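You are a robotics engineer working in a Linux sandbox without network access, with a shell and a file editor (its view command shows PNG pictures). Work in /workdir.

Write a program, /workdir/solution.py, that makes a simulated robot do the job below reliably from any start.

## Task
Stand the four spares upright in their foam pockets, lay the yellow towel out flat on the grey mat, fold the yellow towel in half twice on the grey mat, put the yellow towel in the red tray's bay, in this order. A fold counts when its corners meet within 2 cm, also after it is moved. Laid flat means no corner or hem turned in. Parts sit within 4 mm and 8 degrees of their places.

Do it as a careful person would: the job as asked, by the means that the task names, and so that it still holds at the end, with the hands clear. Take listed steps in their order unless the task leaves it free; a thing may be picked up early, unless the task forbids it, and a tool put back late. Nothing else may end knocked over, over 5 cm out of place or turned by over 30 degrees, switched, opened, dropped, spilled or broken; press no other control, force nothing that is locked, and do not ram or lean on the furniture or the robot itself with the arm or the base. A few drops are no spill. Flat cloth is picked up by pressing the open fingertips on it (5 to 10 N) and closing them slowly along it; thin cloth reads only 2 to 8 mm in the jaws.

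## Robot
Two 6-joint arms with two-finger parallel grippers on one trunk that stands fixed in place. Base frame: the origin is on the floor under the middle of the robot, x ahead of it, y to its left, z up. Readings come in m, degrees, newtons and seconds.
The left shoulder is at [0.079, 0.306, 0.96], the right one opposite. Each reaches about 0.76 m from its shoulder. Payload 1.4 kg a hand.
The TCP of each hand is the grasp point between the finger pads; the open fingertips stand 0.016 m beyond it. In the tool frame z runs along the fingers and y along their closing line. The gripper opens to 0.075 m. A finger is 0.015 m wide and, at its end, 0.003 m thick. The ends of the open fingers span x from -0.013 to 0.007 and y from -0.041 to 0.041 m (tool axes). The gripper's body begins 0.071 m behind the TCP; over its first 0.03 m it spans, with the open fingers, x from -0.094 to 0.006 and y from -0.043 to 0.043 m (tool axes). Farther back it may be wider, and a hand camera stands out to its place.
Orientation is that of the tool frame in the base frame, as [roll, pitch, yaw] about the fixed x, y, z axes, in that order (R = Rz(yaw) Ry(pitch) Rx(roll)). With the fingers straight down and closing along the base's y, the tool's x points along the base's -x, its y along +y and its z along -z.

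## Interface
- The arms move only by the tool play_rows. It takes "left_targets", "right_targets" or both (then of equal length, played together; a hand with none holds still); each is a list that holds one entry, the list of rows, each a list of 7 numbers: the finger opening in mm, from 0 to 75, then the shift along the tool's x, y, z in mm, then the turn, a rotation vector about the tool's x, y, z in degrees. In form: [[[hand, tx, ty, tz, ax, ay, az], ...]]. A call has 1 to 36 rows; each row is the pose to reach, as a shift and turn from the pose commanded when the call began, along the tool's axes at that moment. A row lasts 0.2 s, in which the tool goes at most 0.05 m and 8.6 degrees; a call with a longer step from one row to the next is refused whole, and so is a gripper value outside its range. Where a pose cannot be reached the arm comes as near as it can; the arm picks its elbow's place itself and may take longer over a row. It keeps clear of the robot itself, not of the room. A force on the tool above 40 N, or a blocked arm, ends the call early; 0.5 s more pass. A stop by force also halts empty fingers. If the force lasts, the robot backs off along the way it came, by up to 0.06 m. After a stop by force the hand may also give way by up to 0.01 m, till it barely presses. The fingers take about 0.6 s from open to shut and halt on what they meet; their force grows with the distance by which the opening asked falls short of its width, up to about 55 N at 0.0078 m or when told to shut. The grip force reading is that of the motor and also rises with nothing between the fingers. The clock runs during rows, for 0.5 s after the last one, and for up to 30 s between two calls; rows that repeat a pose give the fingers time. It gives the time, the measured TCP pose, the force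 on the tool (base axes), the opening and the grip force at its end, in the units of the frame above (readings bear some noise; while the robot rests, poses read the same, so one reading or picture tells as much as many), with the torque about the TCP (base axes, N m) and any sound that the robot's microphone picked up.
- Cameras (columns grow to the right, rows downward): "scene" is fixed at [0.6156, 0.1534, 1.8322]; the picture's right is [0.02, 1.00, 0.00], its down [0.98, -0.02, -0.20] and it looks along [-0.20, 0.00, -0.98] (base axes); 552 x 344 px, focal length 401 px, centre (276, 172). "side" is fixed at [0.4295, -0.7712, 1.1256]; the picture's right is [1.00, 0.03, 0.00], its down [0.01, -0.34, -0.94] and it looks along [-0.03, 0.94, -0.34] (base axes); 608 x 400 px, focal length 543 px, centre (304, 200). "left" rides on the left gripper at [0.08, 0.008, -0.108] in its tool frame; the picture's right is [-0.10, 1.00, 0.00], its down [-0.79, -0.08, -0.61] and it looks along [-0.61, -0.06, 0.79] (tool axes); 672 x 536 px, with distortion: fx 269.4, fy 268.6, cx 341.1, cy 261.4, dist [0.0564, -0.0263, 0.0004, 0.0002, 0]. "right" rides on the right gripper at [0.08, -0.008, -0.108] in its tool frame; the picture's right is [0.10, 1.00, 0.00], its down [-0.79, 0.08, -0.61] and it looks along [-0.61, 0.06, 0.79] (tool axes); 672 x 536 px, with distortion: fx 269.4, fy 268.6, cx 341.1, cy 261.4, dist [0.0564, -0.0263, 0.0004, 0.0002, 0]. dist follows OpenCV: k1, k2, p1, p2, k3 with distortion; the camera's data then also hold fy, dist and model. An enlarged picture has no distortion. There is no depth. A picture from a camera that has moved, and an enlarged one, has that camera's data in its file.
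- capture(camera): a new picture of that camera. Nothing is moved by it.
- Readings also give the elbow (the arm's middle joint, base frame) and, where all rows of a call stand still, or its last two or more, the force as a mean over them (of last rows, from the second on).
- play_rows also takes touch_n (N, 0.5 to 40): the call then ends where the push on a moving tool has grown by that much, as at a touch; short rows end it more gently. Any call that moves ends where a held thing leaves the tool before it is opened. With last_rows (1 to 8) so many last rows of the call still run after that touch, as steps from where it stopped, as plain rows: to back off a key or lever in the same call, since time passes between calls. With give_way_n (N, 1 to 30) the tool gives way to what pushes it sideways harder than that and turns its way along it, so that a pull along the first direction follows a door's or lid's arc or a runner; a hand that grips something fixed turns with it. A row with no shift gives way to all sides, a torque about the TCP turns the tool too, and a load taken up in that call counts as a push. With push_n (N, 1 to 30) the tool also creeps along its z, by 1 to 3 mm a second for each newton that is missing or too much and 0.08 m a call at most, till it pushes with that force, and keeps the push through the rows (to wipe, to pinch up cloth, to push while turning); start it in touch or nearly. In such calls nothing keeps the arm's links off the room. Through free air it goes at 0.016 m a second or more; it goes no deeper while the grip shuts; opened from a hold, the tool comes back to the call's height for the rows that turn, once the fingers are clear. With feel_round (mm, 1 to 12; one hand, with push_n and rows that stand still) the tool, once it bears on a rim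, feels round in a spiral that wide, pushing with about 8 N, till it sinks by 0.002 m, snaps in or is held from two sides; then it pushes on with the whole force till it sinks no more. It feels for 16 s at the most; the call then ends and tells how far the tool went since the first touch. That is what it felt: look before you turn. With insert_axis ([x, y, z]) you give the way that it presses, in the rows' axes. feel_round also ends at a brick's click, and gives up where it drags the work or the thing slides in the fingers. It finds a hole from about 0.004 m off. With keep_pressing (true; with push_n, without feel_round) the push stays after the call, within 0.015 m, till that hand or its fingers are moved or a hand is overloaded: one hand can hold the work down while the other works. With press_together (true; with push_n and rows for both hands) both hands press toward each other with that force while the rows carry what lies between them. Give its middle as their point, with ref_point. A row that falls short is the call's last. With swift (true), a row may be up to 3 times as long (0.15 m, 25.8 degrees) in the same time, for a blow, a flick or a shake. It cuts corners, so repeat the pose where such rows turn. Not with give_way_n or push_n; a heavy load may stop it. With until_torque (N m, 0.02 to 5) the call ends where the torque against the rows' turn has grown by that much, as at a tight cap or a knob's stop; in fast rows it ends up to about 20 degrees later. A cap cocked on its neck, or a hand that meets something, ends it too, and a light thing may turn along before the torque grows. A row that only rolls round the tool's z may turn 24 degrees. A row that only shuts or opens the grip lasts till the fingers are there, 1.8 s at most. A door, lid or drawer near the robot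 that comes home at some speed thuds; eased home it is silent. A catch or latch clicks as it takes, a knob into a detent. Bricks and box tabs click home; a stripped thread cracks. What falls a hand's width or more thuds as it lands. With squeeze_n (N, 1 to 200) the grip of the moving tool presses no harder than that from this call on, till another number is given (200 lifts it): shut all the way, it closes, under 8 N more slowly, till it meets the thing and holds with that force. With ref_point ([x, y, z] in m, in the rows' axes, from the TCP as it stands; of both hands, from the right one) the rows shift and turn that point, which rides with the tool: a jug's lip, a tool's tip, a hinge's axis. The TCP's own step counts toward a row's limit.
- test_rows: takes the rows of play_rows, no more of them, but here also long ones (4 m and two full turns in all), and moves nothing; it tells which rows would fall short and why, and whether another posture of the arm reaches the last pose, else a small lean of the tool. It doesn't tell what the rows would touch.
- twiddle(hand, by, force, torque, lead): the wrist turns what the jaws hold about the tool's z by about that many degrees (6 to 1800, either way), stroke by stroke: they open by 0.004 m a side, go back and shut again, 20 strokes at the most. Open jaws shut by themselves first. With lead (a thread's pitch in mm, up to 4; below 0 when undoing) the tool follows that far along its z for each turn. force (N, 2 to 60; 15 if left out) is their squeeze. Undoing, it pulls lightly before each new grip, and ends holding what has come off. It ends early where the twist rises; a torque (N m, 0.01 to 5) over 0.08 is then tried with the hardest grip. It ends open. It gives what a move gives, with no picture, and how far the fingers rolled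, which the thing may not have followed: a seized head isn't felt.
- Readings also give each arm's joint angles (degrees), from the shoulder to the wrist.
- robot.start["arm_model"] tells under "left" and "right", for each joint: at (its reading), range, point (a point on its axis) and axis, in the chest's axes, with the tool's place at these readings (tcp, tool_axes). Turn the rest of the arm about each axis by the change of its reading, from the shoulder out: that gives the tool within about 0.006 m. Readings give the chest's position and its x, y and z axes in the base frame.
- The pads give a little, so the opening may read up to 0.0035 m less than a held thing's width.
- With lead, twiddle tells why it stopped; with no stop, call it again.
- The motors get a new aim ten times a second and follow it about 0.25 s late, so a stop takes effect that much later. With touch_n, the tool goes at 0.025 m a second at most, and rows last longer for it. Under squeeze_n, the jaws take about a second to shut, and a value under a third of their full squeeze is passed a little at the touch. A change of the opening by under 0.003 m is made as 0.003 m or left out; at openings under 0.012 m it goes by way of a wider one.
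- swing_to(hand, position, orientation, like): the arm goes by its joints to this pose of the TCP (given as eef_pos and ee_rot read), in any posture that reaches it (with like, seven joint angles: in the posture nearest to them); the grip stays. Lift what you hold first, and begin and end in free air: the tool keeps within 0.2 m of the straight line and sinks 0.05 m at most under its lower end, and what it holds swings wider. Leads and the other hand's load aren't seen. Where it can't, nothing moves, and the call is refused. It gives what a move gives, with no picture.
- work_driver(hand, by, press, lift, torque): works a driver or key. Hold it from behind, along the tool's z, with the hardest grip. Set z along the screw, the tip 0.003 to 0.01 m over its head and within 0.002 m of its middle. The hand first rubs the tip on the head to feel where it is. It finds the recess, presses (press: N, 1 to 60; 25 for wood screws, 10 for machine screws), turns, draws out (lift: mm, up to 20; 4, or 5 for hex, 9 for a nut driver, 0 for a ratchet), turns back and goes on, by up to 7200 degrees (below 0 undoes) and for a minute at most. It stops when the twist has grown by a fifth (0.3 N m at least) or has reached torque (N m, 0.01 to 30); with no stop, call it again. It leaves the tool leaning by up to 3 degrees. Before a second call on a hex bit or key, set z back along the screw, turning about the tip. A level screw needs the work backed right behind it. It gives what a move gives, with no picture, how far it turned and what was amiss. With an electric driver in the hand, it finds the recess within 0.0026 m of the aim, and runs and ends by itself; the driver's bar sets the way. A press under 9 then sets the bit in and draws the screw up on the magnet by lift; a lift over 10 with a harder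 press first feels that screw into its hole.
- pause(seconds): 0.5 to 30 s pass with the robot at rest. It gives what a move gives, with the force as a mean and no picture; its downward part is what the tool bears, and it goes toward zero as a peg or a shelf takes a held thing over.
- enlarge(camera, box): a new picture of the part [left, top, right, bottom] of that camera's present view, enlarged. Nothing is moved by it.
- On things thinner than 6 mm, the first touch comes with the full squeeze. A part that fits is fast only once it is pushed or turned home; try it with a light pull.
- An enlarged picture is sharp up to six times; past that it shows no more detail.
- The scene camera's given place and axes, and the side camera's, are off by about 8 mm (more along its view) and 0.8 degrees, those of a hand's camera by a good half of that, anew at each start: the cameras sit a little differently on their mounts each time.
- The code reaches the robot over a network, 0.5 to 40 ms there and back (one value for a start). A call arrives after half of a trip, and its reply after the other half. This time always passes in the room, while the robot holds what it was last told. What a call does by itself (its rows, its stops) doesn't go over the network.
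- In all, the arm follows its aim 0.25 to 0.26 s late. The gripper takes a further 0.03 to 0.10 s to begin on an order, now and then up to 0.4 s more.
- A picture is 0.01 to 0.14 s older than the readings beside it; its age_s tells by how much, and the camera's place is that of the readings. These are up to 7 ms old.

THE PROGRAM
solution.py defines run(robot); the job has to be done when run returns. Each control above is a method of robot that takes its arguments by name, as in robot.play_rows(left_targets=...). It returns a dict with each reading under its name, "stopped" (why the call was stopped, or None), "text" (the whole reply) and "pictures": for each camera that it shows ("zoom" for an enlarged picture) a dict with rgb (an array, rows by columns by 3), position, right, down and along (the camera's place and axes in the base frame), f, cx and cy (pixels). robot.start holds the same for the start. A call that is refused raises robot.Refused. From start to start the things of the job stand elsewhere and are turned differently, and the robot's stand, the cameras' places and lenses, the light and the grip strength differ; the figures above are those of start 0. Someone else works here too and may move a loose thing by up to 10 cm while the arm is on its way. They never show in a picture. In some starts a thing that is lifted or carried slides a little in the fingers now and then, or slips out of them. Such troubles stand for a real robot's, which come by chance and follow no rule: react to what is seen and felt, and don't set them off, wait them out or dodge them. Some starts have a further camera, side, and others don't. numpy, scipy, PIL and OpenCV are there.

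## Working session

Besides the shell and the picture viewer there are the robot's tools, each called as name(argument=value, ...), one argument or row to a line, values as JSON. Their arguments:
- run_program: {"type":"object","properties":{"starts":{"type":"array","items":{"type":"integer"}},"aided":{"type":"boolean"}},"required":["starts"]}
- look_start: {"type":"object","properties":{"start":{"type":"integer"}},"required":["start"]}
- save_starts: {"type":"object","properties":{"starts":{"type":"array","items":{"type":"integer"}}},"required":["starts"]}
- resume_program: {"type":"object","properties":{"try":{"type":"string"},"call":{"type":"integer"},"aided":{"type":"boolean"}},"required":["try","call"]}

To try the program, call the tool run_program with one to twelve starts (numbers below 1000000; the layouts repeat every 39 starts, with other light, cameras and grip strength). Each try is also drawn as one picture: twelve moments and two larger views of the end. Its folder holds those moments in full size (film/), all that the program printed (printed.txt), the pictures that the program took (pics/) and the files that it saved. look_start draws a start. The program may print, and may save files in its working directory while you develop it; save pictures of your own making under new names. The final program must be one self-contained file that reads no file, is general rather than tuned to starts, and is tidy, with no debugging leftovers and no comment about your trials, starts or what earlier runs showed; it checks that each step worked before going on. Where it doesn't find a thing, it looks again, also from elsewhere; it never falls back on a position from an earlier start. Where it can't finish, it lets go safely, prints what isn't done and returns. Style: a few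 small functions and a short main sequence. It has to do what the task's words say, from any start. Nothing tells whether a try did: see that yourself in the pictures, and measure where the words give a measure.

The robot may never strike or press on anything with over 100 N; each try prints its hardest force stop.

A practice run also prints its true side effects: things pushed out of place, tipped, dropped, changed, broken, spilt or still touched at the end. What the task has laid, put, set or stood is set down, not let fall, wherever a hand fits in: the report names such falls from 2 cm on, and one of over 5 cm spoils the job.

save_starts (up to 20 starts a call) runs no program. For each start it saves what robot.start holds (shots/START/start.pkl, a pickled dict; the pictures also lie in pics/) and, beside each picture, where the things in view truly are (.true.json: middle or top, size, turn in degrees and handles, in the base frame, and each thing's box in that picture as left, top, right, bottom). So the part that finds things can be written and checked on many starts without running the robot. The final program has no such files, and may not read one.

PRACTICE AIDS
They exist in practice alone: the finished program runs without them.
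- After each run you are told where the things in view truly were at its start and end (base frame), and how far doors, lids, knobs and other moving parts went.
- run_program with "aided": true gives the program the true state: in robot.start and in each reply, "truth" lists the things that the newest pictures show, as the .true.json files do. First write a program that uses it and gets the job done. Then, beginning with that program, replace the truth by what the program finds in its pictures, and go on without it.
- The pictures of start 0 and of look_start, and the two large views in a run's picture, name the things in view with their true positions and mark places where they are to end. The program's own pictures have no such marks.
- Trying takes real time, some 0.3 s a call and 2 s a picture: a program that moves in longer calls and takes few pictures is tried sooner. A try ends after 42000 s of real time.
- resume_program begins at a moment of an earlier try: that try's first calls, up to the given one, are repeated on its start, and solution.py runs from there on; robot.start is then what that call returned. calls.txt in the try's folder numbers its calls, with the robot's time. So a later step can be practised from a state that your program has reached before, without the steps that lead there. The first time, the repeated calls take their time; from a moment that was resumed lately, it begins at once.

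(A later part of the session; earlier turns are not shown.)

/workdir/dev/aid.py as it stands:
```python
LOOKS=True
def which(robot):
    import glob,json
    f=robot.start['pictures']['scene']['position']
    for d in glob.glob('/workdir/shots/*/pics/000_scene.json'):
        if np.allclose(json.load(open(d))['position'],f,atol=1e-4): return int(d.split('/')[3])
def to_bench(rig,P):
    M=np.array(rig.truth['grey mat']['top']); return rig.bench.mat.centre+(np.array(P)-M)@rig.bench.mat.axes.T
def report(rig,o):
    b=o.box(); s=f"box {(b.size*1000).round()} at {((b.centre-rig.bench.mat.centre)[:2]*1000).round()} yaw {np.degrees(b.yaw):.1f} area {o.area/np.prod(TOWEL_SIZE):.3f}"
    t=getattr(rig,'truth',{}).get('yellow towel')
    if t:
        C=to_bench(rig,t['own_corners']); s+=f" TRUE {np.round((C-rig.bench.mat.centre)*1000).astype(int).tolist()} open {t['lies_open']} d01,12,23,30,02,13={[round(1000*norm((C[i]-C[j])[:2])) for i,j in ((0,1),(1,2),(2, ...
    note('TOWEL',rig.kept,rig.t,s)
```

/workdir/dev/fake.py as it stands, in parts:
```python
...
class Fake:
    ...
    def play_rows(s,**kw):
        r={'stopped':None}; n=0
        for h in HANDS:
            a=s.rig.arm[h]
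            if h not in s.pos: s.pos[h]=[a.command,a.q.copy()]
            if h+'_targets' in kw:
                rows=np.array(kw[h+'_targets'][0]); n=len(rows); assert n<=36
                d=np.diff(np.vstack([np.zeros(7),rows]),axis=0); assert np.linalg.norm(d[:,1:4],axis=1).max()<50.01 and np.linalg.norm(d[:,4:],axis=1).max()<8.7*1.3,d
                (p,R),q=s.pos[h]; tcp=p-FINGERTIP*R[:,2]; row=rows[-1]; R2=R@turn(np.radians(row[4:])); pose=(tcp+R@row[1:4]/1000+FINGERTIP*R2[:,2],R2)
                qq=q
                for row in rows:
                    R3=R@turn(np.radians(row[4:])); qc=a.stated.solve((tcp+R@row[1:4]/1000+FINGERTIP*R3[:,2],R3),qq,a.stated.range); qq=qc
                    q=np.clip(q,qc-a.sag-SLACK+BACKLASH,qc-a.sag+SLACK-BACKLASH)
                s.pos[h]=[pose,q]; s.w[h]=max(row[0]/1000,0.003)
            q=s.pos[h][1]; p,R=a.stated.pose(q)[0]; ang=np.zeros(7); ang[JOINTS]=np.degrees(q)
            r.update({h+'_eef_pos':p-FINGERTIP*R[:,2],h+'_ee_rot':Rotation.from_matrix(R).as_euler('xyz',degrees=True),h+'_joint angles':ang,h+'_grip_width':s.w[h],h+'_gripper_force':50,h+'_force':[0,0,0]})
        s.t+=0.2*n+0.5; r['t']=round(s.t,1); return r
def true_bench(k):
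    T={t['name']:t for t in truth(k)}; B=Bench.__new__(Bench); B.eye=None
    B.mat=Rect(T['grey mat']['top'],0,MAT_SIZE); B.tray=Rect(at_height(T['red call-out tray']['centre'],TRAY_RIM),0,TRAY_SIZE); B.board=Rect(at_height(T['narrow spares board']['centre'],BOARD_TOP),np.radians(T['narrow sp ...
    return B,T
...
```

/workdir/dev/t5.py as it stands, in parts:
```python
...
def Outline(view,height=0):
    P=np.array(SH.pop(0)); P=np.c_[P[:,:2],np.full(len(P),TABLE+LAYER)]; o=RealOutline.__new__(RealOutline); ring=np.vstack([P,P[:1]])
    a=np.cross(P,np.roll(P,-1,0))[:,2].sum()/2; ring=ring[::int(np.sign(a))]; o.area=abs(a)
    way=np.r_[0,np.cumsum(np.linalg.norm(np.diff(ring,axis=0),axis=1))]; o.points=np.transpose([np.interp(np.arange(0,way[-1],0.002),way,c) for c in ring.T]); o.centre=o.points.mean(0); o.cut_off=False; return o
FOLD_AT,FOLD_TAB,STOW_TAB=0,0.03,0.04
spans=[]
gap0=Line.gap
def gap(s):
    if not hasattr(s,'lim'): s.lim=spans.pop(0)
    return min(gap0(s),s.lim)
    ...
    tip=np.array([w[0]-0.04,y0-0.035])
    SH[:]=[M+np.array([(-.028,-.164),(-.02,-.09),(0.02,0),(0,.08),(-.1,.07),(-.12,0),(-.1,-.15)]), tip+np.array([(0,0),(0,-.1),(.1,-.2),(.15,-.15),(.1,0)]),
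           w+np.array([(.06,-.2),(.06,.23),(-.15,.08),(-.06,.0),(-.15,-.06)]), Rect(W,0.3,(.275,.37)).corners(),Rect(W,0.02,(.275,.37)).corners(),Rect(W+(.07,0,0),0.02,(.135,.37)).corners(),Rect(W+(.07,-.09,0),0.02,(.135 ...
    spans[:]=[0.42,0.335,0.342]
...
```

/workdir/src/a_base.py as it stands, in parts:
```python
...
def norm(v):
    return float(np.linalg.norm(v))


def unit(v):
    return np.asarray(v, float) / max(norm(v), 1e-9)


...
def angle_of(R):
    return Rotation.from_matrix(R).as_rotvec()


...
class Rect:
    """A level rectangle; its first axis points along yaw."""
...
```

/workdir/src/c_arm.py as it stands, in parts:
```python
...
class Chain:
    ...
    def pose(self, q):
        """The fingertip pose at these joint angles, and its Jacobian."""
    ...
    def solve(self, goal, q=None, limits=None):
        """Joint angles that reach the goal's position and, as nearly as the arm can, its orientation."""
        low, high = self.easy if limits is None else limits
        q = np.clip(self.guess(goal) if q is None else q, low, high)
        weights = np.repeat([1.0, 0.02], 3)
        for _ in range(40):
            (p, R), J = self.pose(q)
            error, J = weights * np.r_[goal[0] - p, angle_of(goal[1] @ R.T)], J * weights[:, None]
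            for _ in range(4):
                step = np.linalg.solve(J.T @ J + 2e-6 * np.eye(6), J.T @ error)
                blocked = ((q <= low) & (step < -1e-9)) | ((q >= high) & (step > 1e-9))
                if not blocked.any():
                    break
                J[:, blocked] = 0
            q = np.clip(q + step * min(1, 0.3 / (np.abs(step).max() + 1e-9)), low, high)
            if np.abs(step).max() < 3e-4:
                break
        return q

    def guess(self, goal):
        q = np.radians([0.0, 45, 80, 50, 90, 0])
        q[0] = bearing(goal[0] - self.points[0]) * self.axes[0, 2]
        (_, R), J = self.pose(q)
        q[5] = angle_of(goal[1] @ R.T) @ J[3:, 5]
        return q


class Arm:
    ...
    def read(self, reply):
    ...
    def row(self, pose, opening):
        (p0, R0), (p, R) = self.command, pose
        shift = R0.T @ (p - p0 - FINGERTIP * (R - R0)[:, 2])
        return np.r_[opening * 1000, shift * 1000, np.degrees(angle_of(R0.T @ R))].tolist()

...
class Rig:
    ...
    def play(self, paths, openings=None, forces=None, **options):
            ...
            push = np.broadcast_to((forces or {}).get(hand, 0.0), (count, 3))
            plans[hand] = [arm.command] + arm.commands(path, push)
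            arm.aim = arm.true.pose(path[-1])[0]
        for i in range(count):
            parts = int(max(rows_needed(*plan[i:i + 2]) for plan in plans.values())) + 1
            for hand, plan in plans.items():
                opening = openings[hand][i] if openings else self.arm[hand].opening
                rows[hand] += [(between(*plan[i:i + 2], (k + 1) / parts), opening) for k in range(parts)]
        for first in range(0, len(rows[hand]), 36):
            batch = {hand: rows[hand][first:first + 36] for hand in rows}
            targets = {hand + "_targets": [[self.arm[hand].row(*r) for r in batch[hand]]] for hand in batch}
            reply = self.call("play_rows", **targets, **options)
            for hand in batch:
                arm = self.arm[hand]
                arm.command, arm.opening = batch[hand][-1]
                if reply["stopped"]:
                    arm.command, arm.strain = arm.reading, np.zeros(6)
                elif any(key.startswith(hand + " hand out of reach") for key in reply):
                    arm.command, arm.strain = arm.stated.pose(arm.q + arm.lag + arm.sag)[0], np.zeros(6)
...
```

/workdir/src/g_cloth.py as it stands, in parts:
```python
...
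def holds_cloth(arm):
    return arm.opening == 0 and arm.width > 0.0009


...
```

```bash
cd /workdir; sed -i "s/T={t\['name'\]:t for t in truth(k)}/T=truth(k)/" dev/fake.py; time python dev/t5.py 2 2>&1 | cut -c1-150; time python dev/t5.py 13 14 7 9 2>&1 | grep -vE "stretch|TOWEL|flat" | cut -c1-150
```

```text
===== 2 [0.49  0.235] [0.4575 0.2314 0.735 ]
TOWEL 0 5.5 box [139. 240.] at [-46. -45.] yaw 5.7 area 0.242
flat? [0.1391 0.24  ] 5.7 0.242 0.0626 -0.1052 [-0.013  -0.0415  0.003 ]
pinch plan left [0.462 0.071 0.735] [-0.5936  0.8048  0.    ] 0.0
pinch plan right [0.462 0.071 0.735] [-0.5936  0.8048  0.    ] 0.28
TOWEL 0 28.1 box [126. 221.] at [  -8. -138.] yaw 18.4 area 0.197
pinch plan right [ 0.5179 -0.0081  0.739 ] [-0.  1.  0.] inf
pinch plan right [0.5278 0.0018 0.739 ] [-0.7071  0.7071  0.    ] inf
pinch plan right [0.508  0.0018 0.739 ] [0.7071 0.7071 0.    ] inf
TOWEL 0 28.8 box [210. 430.] at [-77.  11.] yaw -0.0 area 0.526
pinch plan right [0.308  0.1717 0.735 ] [1. 0. 0.] 0.14
stretch 0.425 0.42
stretch 0.447 0.42
TOWEL 0 59.8 box [275. 370.] at [-32.  -4.] yaw 17.2 area 1.000
pinch plan left [0.2715 0.3675 0.735 ] [ 0.8845 -0.4666  0.    ] 0.0
Traceback (most recent call last):
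  File "/workdir/dev/t5.py", line 22, in <module>
    o=spread_towel(rig); o=fold_away(rig,o); o=fold_across(rig,o); stow(rig,o)
  File "/workdir/src/h_towel.py", line 128, in spread_towel
    outline = see_towel(rig)
  File "/workdir/src/g_cloth.py", line 137, in see_towel
    rig.park(free)
    ~~~~~~~~^^^^^^
  File "/workdir/src/c_arm.py", line 268, in park
    self.travel(ways)
    ~~~~~~~~~~~^^^^^^
  File "/workdir/src/c_arm.py", line 238, in travel
    return self.move({hand: [way[k] for k in legs] for hand, way in ways.items()}, 0.045, swing=True, **options)
           ~~~~~~~~~^^^^^^^^^^^^^^^^^^^^^^^^^^^^^^^^^^^^^^^^^^^^^^^^^^^^^^^^^^^^^^^^^^^^^^^^^^^^^^^^^^^^^^^^^^^^
  File "<string>", line 34, in mv
  File "/workdir/src/c_arm.py", line 228, in move
    return self.play({hand: path[1:] for hand, path in paths.items()}, **options)
           ~~~~~~~~~^^^^^^^^^^^^^^^^^^^^^^^^^^^^^^^^^^^^^^^^^^^^^^^^^^^^^^^^^^^^^
  File "/workdir/src/c_arm.py", line 189, in play
    reply = self.call("play_rows", **targets, **options)
  File "/workdir/src/c_arm.py", line 163, in call
    reply = getattr(self.robot, control)(**arguments)
  File "<string>", line 16, in play_rows
AssertionError: [[  30.        0.1168   -0.519   -15.4232   -0.968    -0.133     0.0393]
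 [   0.       -5.8448  -24.5488  -29.3666    2.8123   -0.6031   -0.2327]
 [   0.       35.2129    7.0935   -9.2144   -0.222     2.3075    5.8252]
 [   0.       35.2256    7.026    -9.1883   -0.2257    2.3086    5.8246]
 [   0.       30.7482    8.0117  -14.0375   -0.2532    1.8       4.8945]
 [   0.       30.7677    7.9703  -14.0221   -0.256     1.8003    4.8942]
 [   0.       27.4251   14.9621  -15.7981   -1.1271    1.9532    5.0387]
 [   0.       27.4754   14.927   -15.7754   -1.1355    1.9536    5.0367]
 [   0.       24.247    13.1359  -16.3273   -0.0404    1.7066    4.9939]
 [   0.       24.2752   13.1056  -16.3164   -0.0388    1.7057    4.9942]
 [   0.       20.8746   15.1185  -16.9952    0.0642    1.6626    5.0253]
 [   0.       20.9057   15.0931  -16.9868    0.0671    1.6611    5.0258]
 [   0.       17.3669   16.692   -17.3906    0.1664    1.6183    5.0532]
 [   0.       17.4001   16.6719  -17.3848    0.1708    1.616     5.0538]
 [   0.       13.7884   17.8473  -17.5184    0.2666    1.5733    5.0778]
 [   0.       13.8227   17.8326  -17.5151    0.2729    1.57      5.0785]
 [   0.       10.2028   18.5825  -17.3875    0.3653    1.527     5.0995]
 [   0.       10.2373   18.5732  -17.3867    0.3738    1.5226    5.1002]
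 [   0.        6.6726   18.9027  -17.0111    0.4629    1.479     5.1186]
 [   0.        6.7063   18.8988  -17.0127    0.4738    1.4732    5.1194]
 [   0.        3.2573   18.82    -16.406     0.5598    1.4284    5.1354]
 [   0.        3.2894   18.8213  -16.4098    0.5736    1.421     5.1363]
 [   0.        0.0132   18.3529  -15.5924    0.6565    1.3745    5.1502]
 [   0.        0.0429   18.3589  -15.5982    0.6736    1.3651    5.151 ]
 [   0.       -3.0077   17.5256  -14.5938    0.7532    1.3165    5.1633]
 [   0.       -2.9812   17.5359  -14.6011    0.7739    1.3047    5.164 ]
 [   0.       -5.7587   16.3682  -13.4358    0.8506    1.2531    5.1748]
 [   0.       -5.736    16.3824  -13.4444    0.8756    1.2385    5.1754]
 [   0.       -8.1985   14.9157  -12.1465    0.9492    1.183     5.1851]
 [   0.       -8.1803   14.9331  -12.1559    0.9789    1.1648    5.1855]
 [   0.      -10.2924   13.2072  -10.7554    1.0494    1.1044    5.1943]
 [   0.      -10.279    13.2272  -10.7653    1.0845    1.0819    5.1946]
 [   0.      -12.0124   11.2856   -9.2934    1.1519    1.0151    5.2029]
 [   0.      -12.0041   11.3073   -9.3034    1.1932    0.9871    5.203 ]
 [   0.      -13.3375    9.1965   -7.7918    1.2574    0.9122    5.2111]
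 [   0.      -13.3346    9.2192   -7.8014  -30.0957  -96.841  -339.8472]]
===== 13 [0.54  0.085] [0.4725 0.0809 0.735 ]
pinch plan left [ 0.512 -0.079  0.735] [-0.5936  0.8048  0.    ] inf
pinch plan left [ 0.5135 -0.0651  0.735 ] [-0.9942  0.1075  0.    ] 1.57
pinch plan left [ 0.4983 -0.0763  0.735 ] [0.1909 0.9816 0.    ] 0.57
pinch plan right [ 0.512 -0.079  0.735] [-0.5936  0.8048  0.    ] 0.14
pinch plan left [0.4325 0.1659 0.735 ] [ 0.7071 -0.7071  0.    ] 0.0
pinch plan left [0.3226 0.1609 0.735 ] [ 0.9986 -0.0532  0.    ] 0.0
Traceback (most recent call last):
  File "/workdir/dev/t5.py", line 22, in <module>
    o=spread_towel(rig); o=fold_away(rig,o); o=fold_across(rig,o); stow(rig,o)
  File "/workdir/src/h_towel.py", line 128, in spread_towel
    outline = see_towel(rig)
  File "/workdir/src/g_cloth.py", line 137, in see_towel
    rig.park(free)
    ~~~~~~~~^^^^^^
  File "/workdir/src/c_arm.py", line 268, in park
    self.travel(ways)
    ~~~~~~~~~~~^^^^^^
  File "/workdir/src/c_arm.py", line 238, in travel
    return self.move({hand: [way[k] for k in legs] for hand, way in ways.items()}, 0.045, swing=True, **options)
           ~~~~~~~~~^^^^^^^^^^^^^^^^^^^^^^^^^^^^^^^^^^^^^^^^^^^^^^^^^^^^^^^^^^^^^^^^^^^^^^^^^^^^^^^^^^^^^^^^^^^^
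  File "<string>", line 34, in mv
  File "/workdir/src/c_arm.py", line 228, in move
    return self.play({hand: path[1:] for hand, path in paths.items()}, **options)
           ~~~~~~~~~^^^^^^^^^^^^^^^^^^^^^^^^^^^^^^^^^^^^^^^^^^^^^^^^^^^^^^^^^^^^^
  File "/workdir/src/c_arm.py", line 189, in play
    reply = self.call("play_rows", **targets, **options)
  File "/workdir/src/c_arm.py", line 163, in call
    reply = getattr(self.robot, control)(**arguments)
  File "<string>", line 16, in play_rows
AssertionError: [[ 30.      -4.9587  -5.1821 -17.0681   0.6033  -0.1729   0.3995]
 [  0.       4.7543   7.6735 -34.9013  -2.8765   1.3235  -0.0963]
 [  0.      19.9176 -24.2429   0.1455   0.1701  -0.2915  -7.1586]
 [  0.      19.9253 -24.249    0.146    0.176   -0.2944  -7.1583]
 [  0.      13.2385 -23.3638  -4.6724   0.2809  -0.0361  -6.6445]
 [  0.      13.249  -23.3638  -4.672    0.2866  -0.0375  -6.6443]
 [  0.      10.4072 -23.879   -4.9895   0.2938   0.0791  -6.6486]
 [  0.      10.4187 -23.8779  -4.9891   0.2997   0.0787  -6.6484]
 [  0.       7.3867 -23.9105  -5.2126   0.2734   0.1071  -6.6507]
 [  0.       7.3976 -23.9109  -5.2122   0.2789   0.1071  -6.6505]
 [  0.       4.452  -23.5995  -5.4078   0.2535   0.1341  -6.6525]
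 [  0.       4.4623 -23.6011  -5.4075   0.2587   0.1346  -6.6523]
 [  0.       1.082  -23.3521  -5.6345   0.4038   0.1163  -6.6533]
 [  0.       1.0944 -23.3592  -5.6338   0.4127   0.1164  -6.6528]
 [  0.      -4.0917 -23.6705  -6.197    1.1221  -0.0265  -6.6519]
 [  0.      -4.0703 -23.6984  -6.1923   1.1517  -0.0306  -6.6475]
 [  0.      -3.6553 -20.4142  -5.9134   0.2421   0.222   -6.6592]
 [  0.      -3.6507 -20.4203  -5.9134   0.2421   0.2264  -6.6591]
 [  0.      -5.8601 -18.9077  -5.9709   0.2302   0.2458  -6.6599]
 [  0.      -5.857  -18.9142  -5.9709   0.2297   0.2513  -6.6597]
 [  0.      -7.8155 -17.1814  -5.9956   0.2192   0.2703  -6.6603]
 [  0.      -7.8137 -17.1881  -5.9958   0.2183   0.277   -6.6601]
 [  0.      -9.5    -15.2692  -5.9886   0.2098   0.2958  -6.6605]
 [  0.      -9.4995 -15.2758  -5.9887   0.2083   0.3039  -6.6603]
 [  0.     -10.8966 -13.2069  -5.9509   0.2015   0.3228  -6.6605]
 [  0.     -10.8975 -13.2133  -5.9512   0.1996   0.3327  -6.6601]
 [  0.     -11.9926 -11.0317  -5.8846   0.1951   0.3519  -6.6601]
 [  0.     -11.9947 -11.0377  -5.8849   0.1926   0.364   -6.6597]
 [  0.     -12.7795  -8.7819  -5.7916 -12.1063  -9.8938 352.9837]
 [  0.     -12.7829  -8.7872  -5.792    0.2646  -0.0019  -6.6679]
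 [  0.     -15.833   -8.3481  -6.8408   0.3108   0.0114  -8.002 ]
 [  0.      -7.4675  -3.3309  -3.1609   0.1426   0.0108  -3.7344]
 [  0.      -3.2107  -1.3176  -1.3482   0.0607   0.0057  -1.6005]]
real	0m1.725s
user	0m1.833s
sys	0m0.045s

real	0m1.765s
user	0m1.799s
sys	0m0.049s
```

```bash
cd /workdir; python - <<'E'
s=open('src/c_arm.py').read()
s=s.replace('''        for first in range(0, len(rows[hand]), 36):
            batch = {hand: rows[hand][first:first + 36] for hand in rows}
''','''        while rows[hand]:
            turned = [max(abs(norm(self.arm[h].row(*rows[h][k])[4:])) for h in rows) for k in range(len(rows[hand]))]
            length = min(36, np.argmax(np.r_[turned, 180] > 165))
            batch, rows = {h: r[:length] for h, r in rows.items()}, {h: r[length:] for h, r in rows.items()}
''').replace("max(abs(norm(self.arm[h].row(*rows[h][k])[4:]))","max(norm(self.arm[h].row(*rows[h][k])[4:])")
open('src/c_arm.py','w').write(s)
s=open('dev/fake.py').read()
s=s.replace("<8.7*1.3,d","<8.7*1.6,'step'")
open('dev/fake.py','w').write(s)
s=open('dev/t5.py').read()
s=s.replace("    P=np.array(SH.pop(0));","    P=SH.pop(0); P=np.array(P() if callable(P) else P);")
s=s.replace("tip+np.array([(0,0),(0,-.1),(.1,-.2),(.15,-.15),(.1,0)])","kite")
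s=s.replace("spans=[]","""spans=[]
def kite():
    h=[h for h in HANDS if holds_cloth(rig.arm[h])][0]; sg=SIDE[h]; tip=rig.arm[h].pose[0][:2]-0.29*unit([0.22,0.26*sg])
    return tip+np.array([(0,0),(0,.1),(.1,.2),(.15,.15),(.1,0)])*[1,sg]""")
s=s.replace("Rect(W,0.3,","Rect(W,0.2,")
open('dev/t5.py','w').write(s)
E
time python dev/t5.py 2 2>&1 | cut -c1-150 | tail -40; time python dev/t5.py 13 14 7 9 2>&1 | grep -vE "stretch|TOWEL|flat" | cut -c1-150 | tail -90
```

```text
===== 2 [0.49  0.235] [0.4575 0.2314 0.735 ]
TOWEL 0 5.5 box [139. 240.] at [-46. -45.] yaw 5.7 area 0.242
flat? [0.1391 0.24  ] 5.7 0.242 0.0626 -0.1052 [-0.013  -0.0415  0.003 ]
pinch plan left [0.462 0.071 0.735] [-0.5936  0.8048  0.    ] 0.0
pinch plan right [0.462 0.071 0.735] [-0.5936  0.8048  0.    ] 0.28
TOWEL 0 28.1 box [126. 221.] at [-6.  9.] yaw -18.4 area 0.197
pinch plan right [0.4192 0.1495 0.735 ] [0.7071 0.7071 0.    ] 0.59
pinch plan right [0.4332 0.1495 0.735 ] [0. 1. 0.] 0.57
pinch plan right [0.4192 0.1635 0.735 ] [1. 0. 0.] 0.57
stretch 0.374 0.374
stretch 0.396 0.396
stretch 0.418 0.418
stretch 0.44 0.42
TOWEL 0 59.0 box [210. 430.] at [-77.  11.] yaw -0.0 area 0.526
pinch plan left [0.3076 0.3114 0.735 ] [ 0.9986 -0.0532  0.    ] 0.0
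stretch 0.361 0.335
TOWEL 0 88.7 box [275. 370.] at [-32.  -4.] yaw 11.5 area 1.000
flat? [0.275 0.37 ] 11.5 1.0 0.001 -0.021 [0.    0.    0.003]
pinch plan left [0.2888 0.3716 0.735 ] [0.9801 0.1987 0.    ] 0.0
pinch plan right [0.3567 0.0364 0.735 ] [0.9801 0.1987 0.    ] 0.14
pinch plan left [0.5573 0.4261 0.735 ] [-0.9801 -0.1987  0.    ] inf
pinch plan right [0.626  0.0921 0.735 ] [-0.9801 -0.1987  0.    ] inf
stretch 0.344 0.342
stretch 0.366 0.342
TOWEL 0 125.3 box [275. 370.] at [-32.  -4.] yaw 1.1 area 1.000
flat? [0.275 0.37 ] 1.1 1.0 0.001 -0.0513 [0.    0.    0.003]
pinch plan left [0.3166 0.3996 0.735 ] [0.9999 0.0164 0.    ] 0.0
pinch plan right [0.3234 0.0576 0.735 ] [0.9997 0.0236 0.    ] 0.0
TOWEL 0 158.3 box [135. 370.] at [38. -4.] yaw 1.1 area 0.491
pinch plan left [0.5238 0.4163 0.735 ] [ 0.02   -0.9998  0.    ] 0.0
  UNREACHED left [0.524  0.4068 0.845 ] 0.006
  UNREACHED left [0.5275 0.2294 0.87  ] 0.004
TOWEL 0 185.9 box [135. 185.] at [ 37. -94.] yaw 1.1 area 0.245
pinch plan right [0.46  0.14  0.735] [0.9998 0.02   0.    ] 0.42
TOWEL 0 220.1 box [135. 185.] at [  17. -330.] yaw 1.1 area 0.245
time 220.1
===== 13 [0.54  0.085] [0.4725 0.0809 0.735 ]
pinch plan left [ 0.512 -0.079  0.735] [-0.5936  0.8048  0.    ] inf
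pinch plan left [ 0.5135 -0.0651  0.735 ] [-0.9942  0.1075  0.    ] 1.57
pinch plan left [ 0.4983 -0.0763  0.735 ] [0.1909 0.9816 0.    ] 0.57
pinch plan right [ 0.512 -0.079  0.735] [-0.5936  0.8048  0.    ] 0.14
pinch plan left [0.4339 0.1623 0.735 ] [ 0.7071 -0.7071  0.    ] 0.0
pinch plan left [0.3226 0.1609 0.735 ] [ 0.9986 -0.0532  0.    ] 0.0
pinch plan left [0.3038 0.2211 0.735 ] [0.9801 0.1987 0.    ] 0.0
pinch plan right [ 0.3717 -0.1141  0.735 ] [0.9801 0.1987 0.    ] 0.14
pinch plan left [0.5735 0.2748 0.735 ] [-0.9801 -0.1987  0.    ] 0.28
pinch plan right [ 0.641  -0.0584  0.735 ] [-0.9801 -0.1987  0.    ] inf
pinch plan left [0.3316 0.2491 0.735 ] [0.9998 0.02   0.    ] 0.0
pinch plan right [ 0.3384 -0.0929  0.735 ] [0.9998 0.02   0.    ] 0.0
pinch plan left [0.5388 0.2658 0.735 ] [ 0.02   -0.9998  0.    ] 0.0
pinch plan right [ 0.475  -0.0105  0.735 ] [0.9998 0.02   0.    ] 0.0
time 217.8
===== 14 [0.39  0.235] [0.4575 0.2337 0.735 ]
pinch plan left [0.362 0.071 0.735] [-0.5936  0.8048  0.    ] 0.0
pinch plan right [0.362 0.071 0.735] [-0.5936  0.8048  0.    ] 0.0
pinch plan right [0.4192 0.1519 0.735 ] [0.7071 0.7071 0.    ] 0.59
pinch plan right [0.4332 0.1519 0.735 ] [0. 1. 0.] 0.57
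pinch plan right [0.4192 0.1659 0.735 ] [1. 0. 0.] 0.57
pinch plan left [0.3076 0.3138 0.735 ] [ 0.9986 -0.0532  0.    ] 0.0
pinch plan left [0.2888 0.374  0.735 ] [0.9801 0.1987 0.    ] 0.0
pinch plan right [0.3567 0.0388 0.735 ] [0.9801 0.1987 0.    ] 0.0
pinch plan left [0.5573 0.4284 0.735 ] [-0.9801 -0.1987  0.    ] inf
pinch plan right [0.626  0.0944 0.735 ] [-0.9801 -0.1987  0.    ] inf
pinch plan left [0.3166 0.4019 0.735 ] [0.9998 0.02   0.    ] 0.0
pinch plan right [0.3234 0.06   0.735 ] [0.9998 0.02   0.    ] 0.0
pinch plan left [0.5238 0.4187 0.735 ] [ 0.02   -0.9998  0.    ] 0.0
  UNREACHED left [0.524  0.4092 0.845 ] 0.006
  UNREACHED left [0.5275 0.2317 0.87  ] 0.004
pinch plan right [0.46   0.1424 0.735 ] [0.9998 0.02   0.    ] 0.42
time 219.9
===== 7 [0.54  0.185] [0.4725 0.1747 0.735 ]
pinch plan left [0.512 0.021 0.735] [-0.5936  0.8048  0.    ] 0.42
pinch plan left [0.5135 0.0349 0.735 ] [-0.9942  0.1075  0.    ] 0.57
pinch plan left [0.4983 0.0237 0.735 ] [0.1909 0.9816 0.    ] 0.43
pinch plan right [0.512 0.021 0.735] [-0.5936  0.8048  0.    ] 0.28
pinch plan left [0.4339 0.1766 0.735 ] [ 0.7071 -0.7071  0.    ] 0.0
pinch plan left [0.3226 0.2547 0.735 ] [ 0.9986 -0.0532  0.    ] 0.0
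  UNREACHED right [0.4753 0.0087 0.8574] 0.004
pinch plan left [0.3038 0.3149 0.735 ] [0.9801 0.1987 0.    ] 0.0
pinch plan right [ 0.3717 -0.0203  0.735 ] [0.9801 0.1987 0.    ] inf
pinch plan left [0.5735 0.3686 0.735 ] [-0.9801 -0.1987  0.    ] inf
pinch plan right [0.6403 0.0342 0.735 ] [-0.9801 -0.1987  0.    ] inf
pinch plan left [ 0.3745 -0.034   0.735 ] [0.5525 0.8335 0.    ] 0.0
pinch plan right [ 0.3745 -0.034   0.735 ] [0.5525 0.8335 0.    ] 0.0
  UNREACHED left [0.4025 0.0547 1.211 ] 0.007
  UNREACHED left [0.5317 0.2073 1.086 ] 0.005
pinch plan right [ 0.3387 -0.0131  0.735 ] [0.6928 0.7211 0.    ] inf
pinch plan right [ 0.3527 -0.0128  0.735 ] [-0.02    0.9998  0.    ] inf
pinch plan right [0.3384 0.0009 0.735 ] [0.9998 0.02   0.    ] 0.15
pinch plan left [0.4716 0.3443 0.735 ] [0.9998 0.02   0.    ] 0.0
pinch plan right [0.4784 0.0023 0.735 ] [0.9998 0.02   0.    ] 0.0
pinch plan left [0.6066 0.346  0.735 ] [-0.9998 -0.02    0.    ] inf
pinch plan right [0.6124 0.005  0.735 ] [-0.9998 -0.02    0.    ] inf
Traceback (most recent call last):
  File "/workdir/dev/t5.py", line 25, in <module>
    o=spread_towel(rig); o=fold_away(rig,o); o=fold_across(rig,o); stow(rig,o)
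  File "/workdir/src/h_towel.py", line 133, in spread_towel
    line = Line(rig)
  File "/workdir/src/h_towel.py", line 77, in __init__
    while self.span < DIAGONAL and self.gap() > self.span - 0.011:
                                   ~~~~~~~~^^
  File "/workdir/dev/t5.py", line 14, in gap
    if not hasattr(s,'lim'): s.lim=spans.pop(0)
                                   ~~~~~~~~~^^^
IndexError: pop from empty list
real	0m3.908s
user	0m4.006s
sys	0m0.063s

real	0m10.434s
user	0m10.533s
sys	0m0.059s
```

```bash
cd /workdir; python - <<'E'
s=open('src/c_arm.py').read()
old=s[s.index("        weights = np.repeat([1.0, 0.02], 3)"):s.index("    def guess(self, goal):")]
new='''        for weights in np.repeat([[1.0, 0.02], [1.0, 0.007]], 3, axis=1):
            for _ in range(30):
                (p, R), J = self.pose(q)
                error, J = weights * np.r_[goal[0] - p, angle_of(goal[1] @ R.T)], J * weights[:, None]
                for _ in range(4):
                    step = np.linalg.solve(J.T @ J + 0.005 * weights[3] ** 2 * np.eye(6), J.T @ error)
                    blocked = ((q <= low) & (step < -1e-9)) | ((q >= high) & (step > 1e-9))
                    if not blocked.any():
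                        break
                    J[:, blocked] = 0
                q = np.clip(q + step * min(1, 0.3 / (np.abs(step).max() + 1e-9)), low, high)
                if np.abs(step).max() < 3e-4:
                    break
        return q

'''
s=s.replace(old,new)
open('src/c_arm.py','w').write(s)
E
time python dev/t5.py 2 14 2>&1 | grep -E "UNRE|time|Error|END"
```

```text
/workdir/src/c_arm.py:203: RuntimeWarning: invalid value encountered in arccos
time 219.5
time 220.0
real	0m10.205s
user	0m10.129s
sys	0m0.059s
```

run_program(
  starts=[6,9,16,19,2,7,14,17],
  aided=true,
)

```text
start 6: the program ran to its end; ended at 301 s after 169 calls; force stops 0; side effects: none; picture: runs/012_start6/film.png
truly, at the start (base frame, m): small solder reel middle [0.376, 0.415, 0.761], turned -134.0 degrees; flux jar middle [0.261, 0.469, 0.761], turned 152.0 degrees; crimp box middle [0.39, 0.512, 0.76], turned 140.0 degrees; white run capacitor middle [0.541, 0.468, 0.772], turned 127.0 degrees; yellow towel middle [0.376, 0.171, 0.758], its own corners [[0.392, 0.258, 0.738], [0.449, 0.165, 0.739], [0.412, 0.021, 0.738], [0.428, 0.234, 0.765]], 26% lying open; grey mat top [0.44, 0.185, 0.735], turned -90.0 degrees; red tray's bay top [0.457, -0.145, 0.739], turned -90.0 degrees; red call-out tray middle [0.415, -0.145, 0.75], turned -90.0 degrees; narrow spares board middle [0.397, 0.476, 0.739], turned -85.0 degrees
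truly, at the end (base frame, m): small solder reel middle [0.376, 0.415, 0.761], turned -134.0 degrees; flux jar middle [0.261, 0.469, 0.761], turned 152.0 degrees; crimp box middle [0.39, 0.512, 0.76], turned 140.0 degrees; white run capacitor middle [0.541, 0.468, 0.772], turned 127.0 degrees; yellow towel middle [0.458, -0.143, 0.752], its own corners [[0.512, -0.233, 0.742], [0.487, -0.235, 0.742], [0.541, -0.213, 0.746], [0.526, -0.245, 0.742]], 28% lying open; grey mat top [0.44, 0.185, 0.735], turned -90.0 degrees; red tray's bay top [0.457, -0.145, 0.739], turned -90.0 degrees; narrow spares board middle [0.397, 0.476, 0.739], turned -85.0 degrees

start 9: the program ran to its end; ended at 289 s after 166 calls; force stops 0; side effects: none; picture: runs/012_start9/film.png
truly, at the start (base frame, m): small solder reel middle [0.246, 0.474, 0.761], turned 13.0 degrees; flux jar middle [0.343, 0.463, 0.761], turned 143.0 degrees; crimp box middle [0.494, 0.369, 0.76], turned 7.0 degrees; white run capacitor middle [0.373, 0.39, 0.772], turned -50.0 degrees; yellow towel middle [0.326, 0.121, 0.758], its own corners [[0.342, 0.208, 0.738], [0.399, 0.115, 0.739], [0.362, -0.029, 0.738], [0.378, 0.184, 0.765]], 26% lying open; grey mat top [0.39, 0.135, 0.735], turned -90.0 degrees; red tray's bay top [0.407, -0.195, 0.739], turned -90.0 degrees; narrow spares board middle [0.339, 0.429, 0.739], turned -89.0 degrees; red call-out tray middle [0.365, -0.195, 0.75], turned -90.0 degrees
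truly, at the end (base frame, m): small solder reel middle [0.246, 0.474, 0.761], turned 13.0 degrees; flux jar middle [0.343, 0.463, 0.761], turned 143.0 degrees; crimp box middle [0.494, 0.37, 0.76], turned 7.0 degrees; white run capacitor middle [0.373, 0.39, 0.772], turned -50.0 degrees; yellow towel middle [0.405, -0.195, 0.755], its own corners [[0.461, -0.285, 0.753], [0.468, -0.296, 0.742], [0.45, -0.277, 0.743], [0.439, -0.266, 0.742]], 25% lying open; grey mat top [0.39, 0.135, 0.735], turned -90.0 degrees; red tray's bay top [0.407, -0.195, 0.739], turned -90.0 degrees; narrow spares board middle [0.339, 0.429, 0.739], turned -89.0 degrees

start 16: the program ran to its end; ended at 272 s after 156 calls; force stops 0; side effects: co towel is still touched; picture: runs/012_start16/film.png
truly, at the start (base frame, m): small solder reel middle [0.497, 0.517, 0.761], turned -17.0 degrees; flux jar middle [0.349, 0.554, 0.757], turned 129.0 degrees; crimp box middle [0.318, 0.459, 0.76], turned -91.0 degrees; white run capacitor middle [0.551, 0.46, 0.772], turned -41.0 degrees; yellow towel middle [0.376, 0.171, 0.758], its own corners [[0.392, 0.258, 0.738], [0.449, 0.165, 0.739], [0.412, 0.021, 0.738], [0.428, 0.234, 0.765]], 26% lying open; grey mat top [0.44, 0.185, 0.735], turned -90.0 degrees; red tray's bay top [0.457, -0.145, 0.739], turned -90.0 degrees; red call-out tray middle [0.415, -0.145, 0.75], turned -90.0 degrees; narrow spares board middle [0.394, 0.477, 0.739], turned -88.0 degrees
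truly, at the end (base frame, m): small solder reel middle [0.497, 0.517, 0.761], turned -17.0 degrees; flux jar middle [0.349, 0.554, 0.757], turned 129.0 degrees; crimp box middle [0.318, 0.459, 0.76], turned -91.0 degrees; white run capacitor middle [0.551, 0.46, 0.772], turned -41.0 degrees; yellow towel middle [0.467, 0.191, 0.74], its own corners [[0.609, 0.377, 0.743], [0.348, 0.379, 0.78], [0.326, 0.008, 0.738], [0.603, 0.001, 0.74]], 99% lying open; grey mat top [0.44, 0.185, 0.735], turned -90.0 degrees; red tray's bay top [0.457, -0.145, 0.739], turned -90.0 degrees; narrow spares board middle [0.394, 0.477, 0.739], turned -88.0 degrees; red call-out tray middle [0.415, -0.145, 0.75], turned -90.0 degrees; blue t-shirt middle [0.576, 0.667, 0.781], its own corners (two of the hem, then the upper outer ends) [[0.619, 0.765, 0.737], [0.6, 0.733, 0.736], [0.536, 0.764, 0.766], [0.55, 0.763, 0.739]], the middle of its top edge [0.555, 0.608, 0.814], 12% lying open

start 19: the program ran to its end; ended at 722 s after 382 calls; force stops 0; side effects: co towel is still touched; picture: runs/012_start19/film.png
truly, at the start (base frame, m): small solder reel middle [0.441, 0.374, 0.761], turned -160.0 degrees; flux jar middle [0.205, 0.498, 0.757], turned 9.0 degrees; crimp box middle [0.275, 0.359, 0.76], turned 126.0 degrees; white run capacitor middle [0.436, 0.461, 0.772], turned -180.0 degrees; yellow towel middle [0.326, 0.121, 0.758], its own corners [[0.342, 0.208, 0.738], [0.399, 0.115, 0.739], [0.362, -0.029, 0.738], [0.378, 0.184, 0.765]], 26% lying open; grey mat top [0.39, 0.135, 0.735], turned -90.0 degrees; red tray's bay top [0.407, -0.195, 0.739], turned -90.0 degrees; narrow spares board middle [0.344, 0.423, 0.739], turned -88.0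 degrees; red call-out tray middle [0.365, -0.195, 0.75], turned -90.0 degrees; blue t-shirt middle [0.526, 0.617, 0.781], its own corners (two of the hem, then the upper outer ends) [[0.569, 0.715, 0.737], [0.55, 0.683, 0.736], [0.486, 0.714, 0.766], [0.5, 0.713, 0.739]], the middle of its top edge [0.505, 0.558, 0.814], 12% lying open
truly, at the end (base frame, m): small solder reel middle [0.441, 0.374, 0.761], turned -160.0 degrees; flux jar middle [0.205, 0.498, 0.757], turned 9.0 degrees; crimp box middle [0.278, 0.346, 0.758], turned 134.0 degrees; white run capacitor middle [0.436, 0.461, 0.772], turned -180.0 degrees; yellow towel middle [0.507, 0.094, 0.756], its own corners [[0.456, 0.065, 0.775], [0.508, 0.069, 0.808], [0.522, 0.133, 0.739], [0.488, 0.071, 0.737]], 19% lying open; grey mat top [0.39, 0.135, 0.735], turned -90.0 degrees; red tray's bay top [0.384, -0.18, 0.739], turned -85.0 degrees; red call-out tray middle [0.342, -0.184, 0.75], turned -85.0 degrees; narrow spares board middle [0.344, 0.423, 0.739], turned -88.0 degrees

start 2: the program ran to its end; ended at 677 s after 368 calls; force stops 0; side effects: none; picture: runs/012_start2/film.png
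truly, at the start (base frame, m): small solder reel middle [0.307, 0.483, 0.761], turned 177.0 degrees; flux jar middle [0.338, 0.59, 0.757], turned -53.0 degrees; crimp box middle [0.485, 0.467, 0.76], turned 26.0 degrees; white run capacitor middle [0.479, 0.536, 0.772], turned -145.0 degrees; yellow towel middle [0.426, 0.221, 0.758], its own corners [[0.442, 0.308, 0.738], [0.499, 0.215, 0.739], [0.462, 0.071, 0.738], [0.478, 0.284, 0.765]], 26% lying open; grey mat top [0.49, 0.235, 0.735], turned -90.0 degrees; red tray's bay top [0.507, -0.095, 0.739], turned -90.0 degrees; red call-out tray middle [0.465, -0.095, 0.75], turned -90.0 degrees; narrow spares board middle [0.454, 0.516, 0.739], turned -87.0 degrees
truly, at the end (base frame, m): small solder reel middle [0.307, 0.483, 0.761], turned 177.0 degrees; flux jar middle [0.338, 0.59, 0.757], turned -53.0 degrees; crimp box middle [0.485, 0.467, 0.76], turned 26.0 degrees; white run capacitor middle [0.479, 0.536, 0.772], turned -145.0 degrees; yellow towel middle [0.534, 0.262, 0.745], its own corners [[0.517, 0.289, 0.748], [0.619, 0.047, 0.762], [0.602, 0.394, 0.738], [0.382, 0.419, 0.744]], 45% lying open; grey mat top [0.49, 0.235, 0.735], turned -90.0 degrees; red tray's bay top [0.507, -0.095, 0.739], turned -90.0 degrees; narrow spares board middle [0.454, 0.516, 0.739], turned -87.0 degrees; red call-out tray middle [0.465, -0.095, 0.75], turned -90.0 degrees; blue t-shirt middle [0.626, 0.717, 0.781], its own corners (two of the hem, then the upper outer ends) [[0.669, 0.815, 0.737], [0.65, 0.783, 0.736], [0.586, 0.814, 0.766], [0.6, 0.813, 0.739]], the middle of its top edge [0.605, 0.658, 0.814], 12% lying open

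start 7: the program ran to its end; ended at 384 s after 226 calls; force stops 1, the hardest at 40 N; side effects: none; picture: runs/012_start7/film.png
truly, at the start (base frame, m): small solder reel middle [0.651, 0.466, 0.761], turned 94.0 degrees; flux jar middle [0.463, 0.398, 0.761], turned -51.0 degrees; crimp box middle [0.562, 0.502, 0.76], turned -57.0 degrees; white run capacitor middle [0.497, 0.563, 0.75], turned 4.0 degrees; yellow towel middle [0.476, 0.171, 0.758], its own corners [[0.492, 0.258, 0.738], [0.549, 0.165, 0.739], [0.512, 0.021, 0.738], [0.528, 0.234, 0.765]], 26% lying open; grey mat top [0.54, 0.185, 0.735], turned -90.0 degrees; red tray's bay top [0.557, -0.145, 0.739], turned -90.0 degrees; red call-out tray middle [0.515, -0.145, 0.75], turned -90.0 degrees; narrow spares board middle [0.495, 0.458, 0.739], turned -85.0 degrees
truly, at the end (base frame, m): small solder reel middle [0.651, 0.466, 0.761], turned 94.0 degrees; flux jar middle [0.463, 0.398, 0.761], turned -51.0 degrees; crimp box middle [0.562, 0.502, 0.76], turned -57.0 degrees; white run capacitor middle [0.497, 0.563, 0.75], turned 4.0 degrees; yellow towel middle [0.543, 0.186, 0.742], its own corners [[0.593, 0.371, 0.738], [0.642, 0.357, 0.747], [0.609, 0.002, 0.75], [0.573, -0.007, 0.738]], 57% lying open; grey mat top [0.54, 0.185, 0.735], turned -90.0 degrees; red tray's bay top [0.557, -0.145, 0.739], turned -90.0 degrees

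start 14: the program ran to its end; ended at 279 s after 120 calls; force stops 3, the hardest at 47 N; side effects: co towel is still touched; picture: runs/012_start14/film.png
truly, at the start (base frame, m): small solder reel middle [0.343, 0.455, 0.761], turned 37.0 degrees; flux jar middle [0.229, 0.564, 0.761], turned 179.0 degrees; crimp box middle [0.297, 0.59, 0.758], turned -174.0 degrees; white run capacitor middle [0.459, 0.476, 0.772], turned -3.0 degrees; yellow towel middle [0.326, 0.221, 0.758], its own corners [[0.342, 0.308, 0.738], [0.399, 0.215, 0.739], [0.362, 0.071, 0.738], [0.378, 0.284, 0.765]], 26% lying open; grey mat top [0.39, 0.235, 0.735], turned -90.0 degrees; red tray's bay top [0.407, -0.095, 0.739], turned -90.0 degrees; red call-out tray middle [0.365, -0.095, 0.75], turned -90.0 degrees; narrow spares board middle [0.369, 0.518, 0.739], turned -88.0 degrees
truly, at the end (base frame, m): small solder reel middle [0.343, 0.455, 0.761], turned 37.0 degrees; flux jar middle [0.229, 0.564, 0.761], turned 179.0 degrees; crimp box middle [0.297, 0.59, 0.758], turned -174.0 degrees; white run capacitor middle [0.459, 0.476, 0.772], turned -3.0 degrees; yellow towel middle [0.424, 0.242, 0.753], its own corners [[0.461, 0.247, 0.744], [0.462, 0.257, 0.739], [0.384, 0.226, 0.739], [0.468, 0.261, 0.755]], 28% lying open; grey mat top [0.39, 0.235, 0.735], turned -90.0 degrees; red tray's bay top [0.412, -0.098, 0.739], turned -92.0 degrees; narrow spares board middle [0.369, 0.518, 0.739], turned -88.0 degrees; red call-out tray middle [0.37, -0.096, 0.75], turned -92.0 degrees; blue t-shirt middle [0.526, 0.717, 0.781], its own corners (two of the hem, then the upper outer ends) [[0.569, 0.815, 0.737], [0.55, 0.783, 0.736], [0.486,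 0.814, 0.766], [0.5, 0.813, 0.739]], the middle of its top edge [0.505, 0.658, 0.814], 12% lying open
truly, parts that move: top tool cabinet drawer slides from 0 (shut) to 375 (open) mm: -0 at the start, -0 to -0 on the way, -0 at the end; second tool cabinet drawer slides from 0 (shut) to 375 (open) mm: 0 at the start, 0 to 0 on the way, 0 at the end

start 17: the program ran to its end; ended at 748 s after 413 calls; force stops 0; side effects: none; picture: runs/012_start17/film.png
truly, at the start (base frame, m): small solder reel middle [0.346, 0.368, 0.761], turned -161.0 degrees; flux jar middle [0.529, 0.301, 0.758], turned -14.0 degrees; crimp box middle [0.533, 0.392, 0.76], turned -19.0 degrees; white run capacitor middle [0.462, 0.396, 0.772], turned -94.0 degrees; yellow towel middle [0.476, 0.071, 0.758], its own corners [[0.492, 0.158, 0.738], [0.549, 0.065, 0.739], [0.512, -0.079, 0.738], [0.528, 0.134, 0.765]], 26% lying open; grey mat top [0.54, 0.085, 0.735], turned -90.0 degrees; red tray's bay top [0.557, -0.245, 0.739], turned -90.0 degrees; narrow spares board middle [0.501, 0.375, 0.739], turned -87.0 degrees; red call-out tray middle [0.515, -0.245, 0.75], turned -90.0 degrees
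truly, at the end (base frame, m): small solder reel middle [0.346, 0.368, 0.761], turned -161.0 degrees; flux jar middle [0.529, 0.301, 0.758], turned -14.0 degrees; crimp box middle [0.533, 0.392, 0.76], turned -19.0 degrees; white run capacitor middle [0.462, 0.396, 0.772], turned -94.0 degrees; yellow towel middle [0.514, 0.019, 0.748], its own corners [[0.52, 0.257, 0.762], [0.453, 0.038, 0.738], [0.575, -0.189, 0.764], [0.376, -0.072, 0.747]], 47% lying open; grey mat top [0.54, 0.085, 0.735], turned -90.0 degrees; red tray's bay top [0.557, -0.245, 0.739], turned -90.0 degrees; red call-out tray middle [0.515, -0.245, 0.75], turned -90.0 degrees; narrow spares board middle [0.501, 0.375, 0.739], turned -87.0 degrees
```

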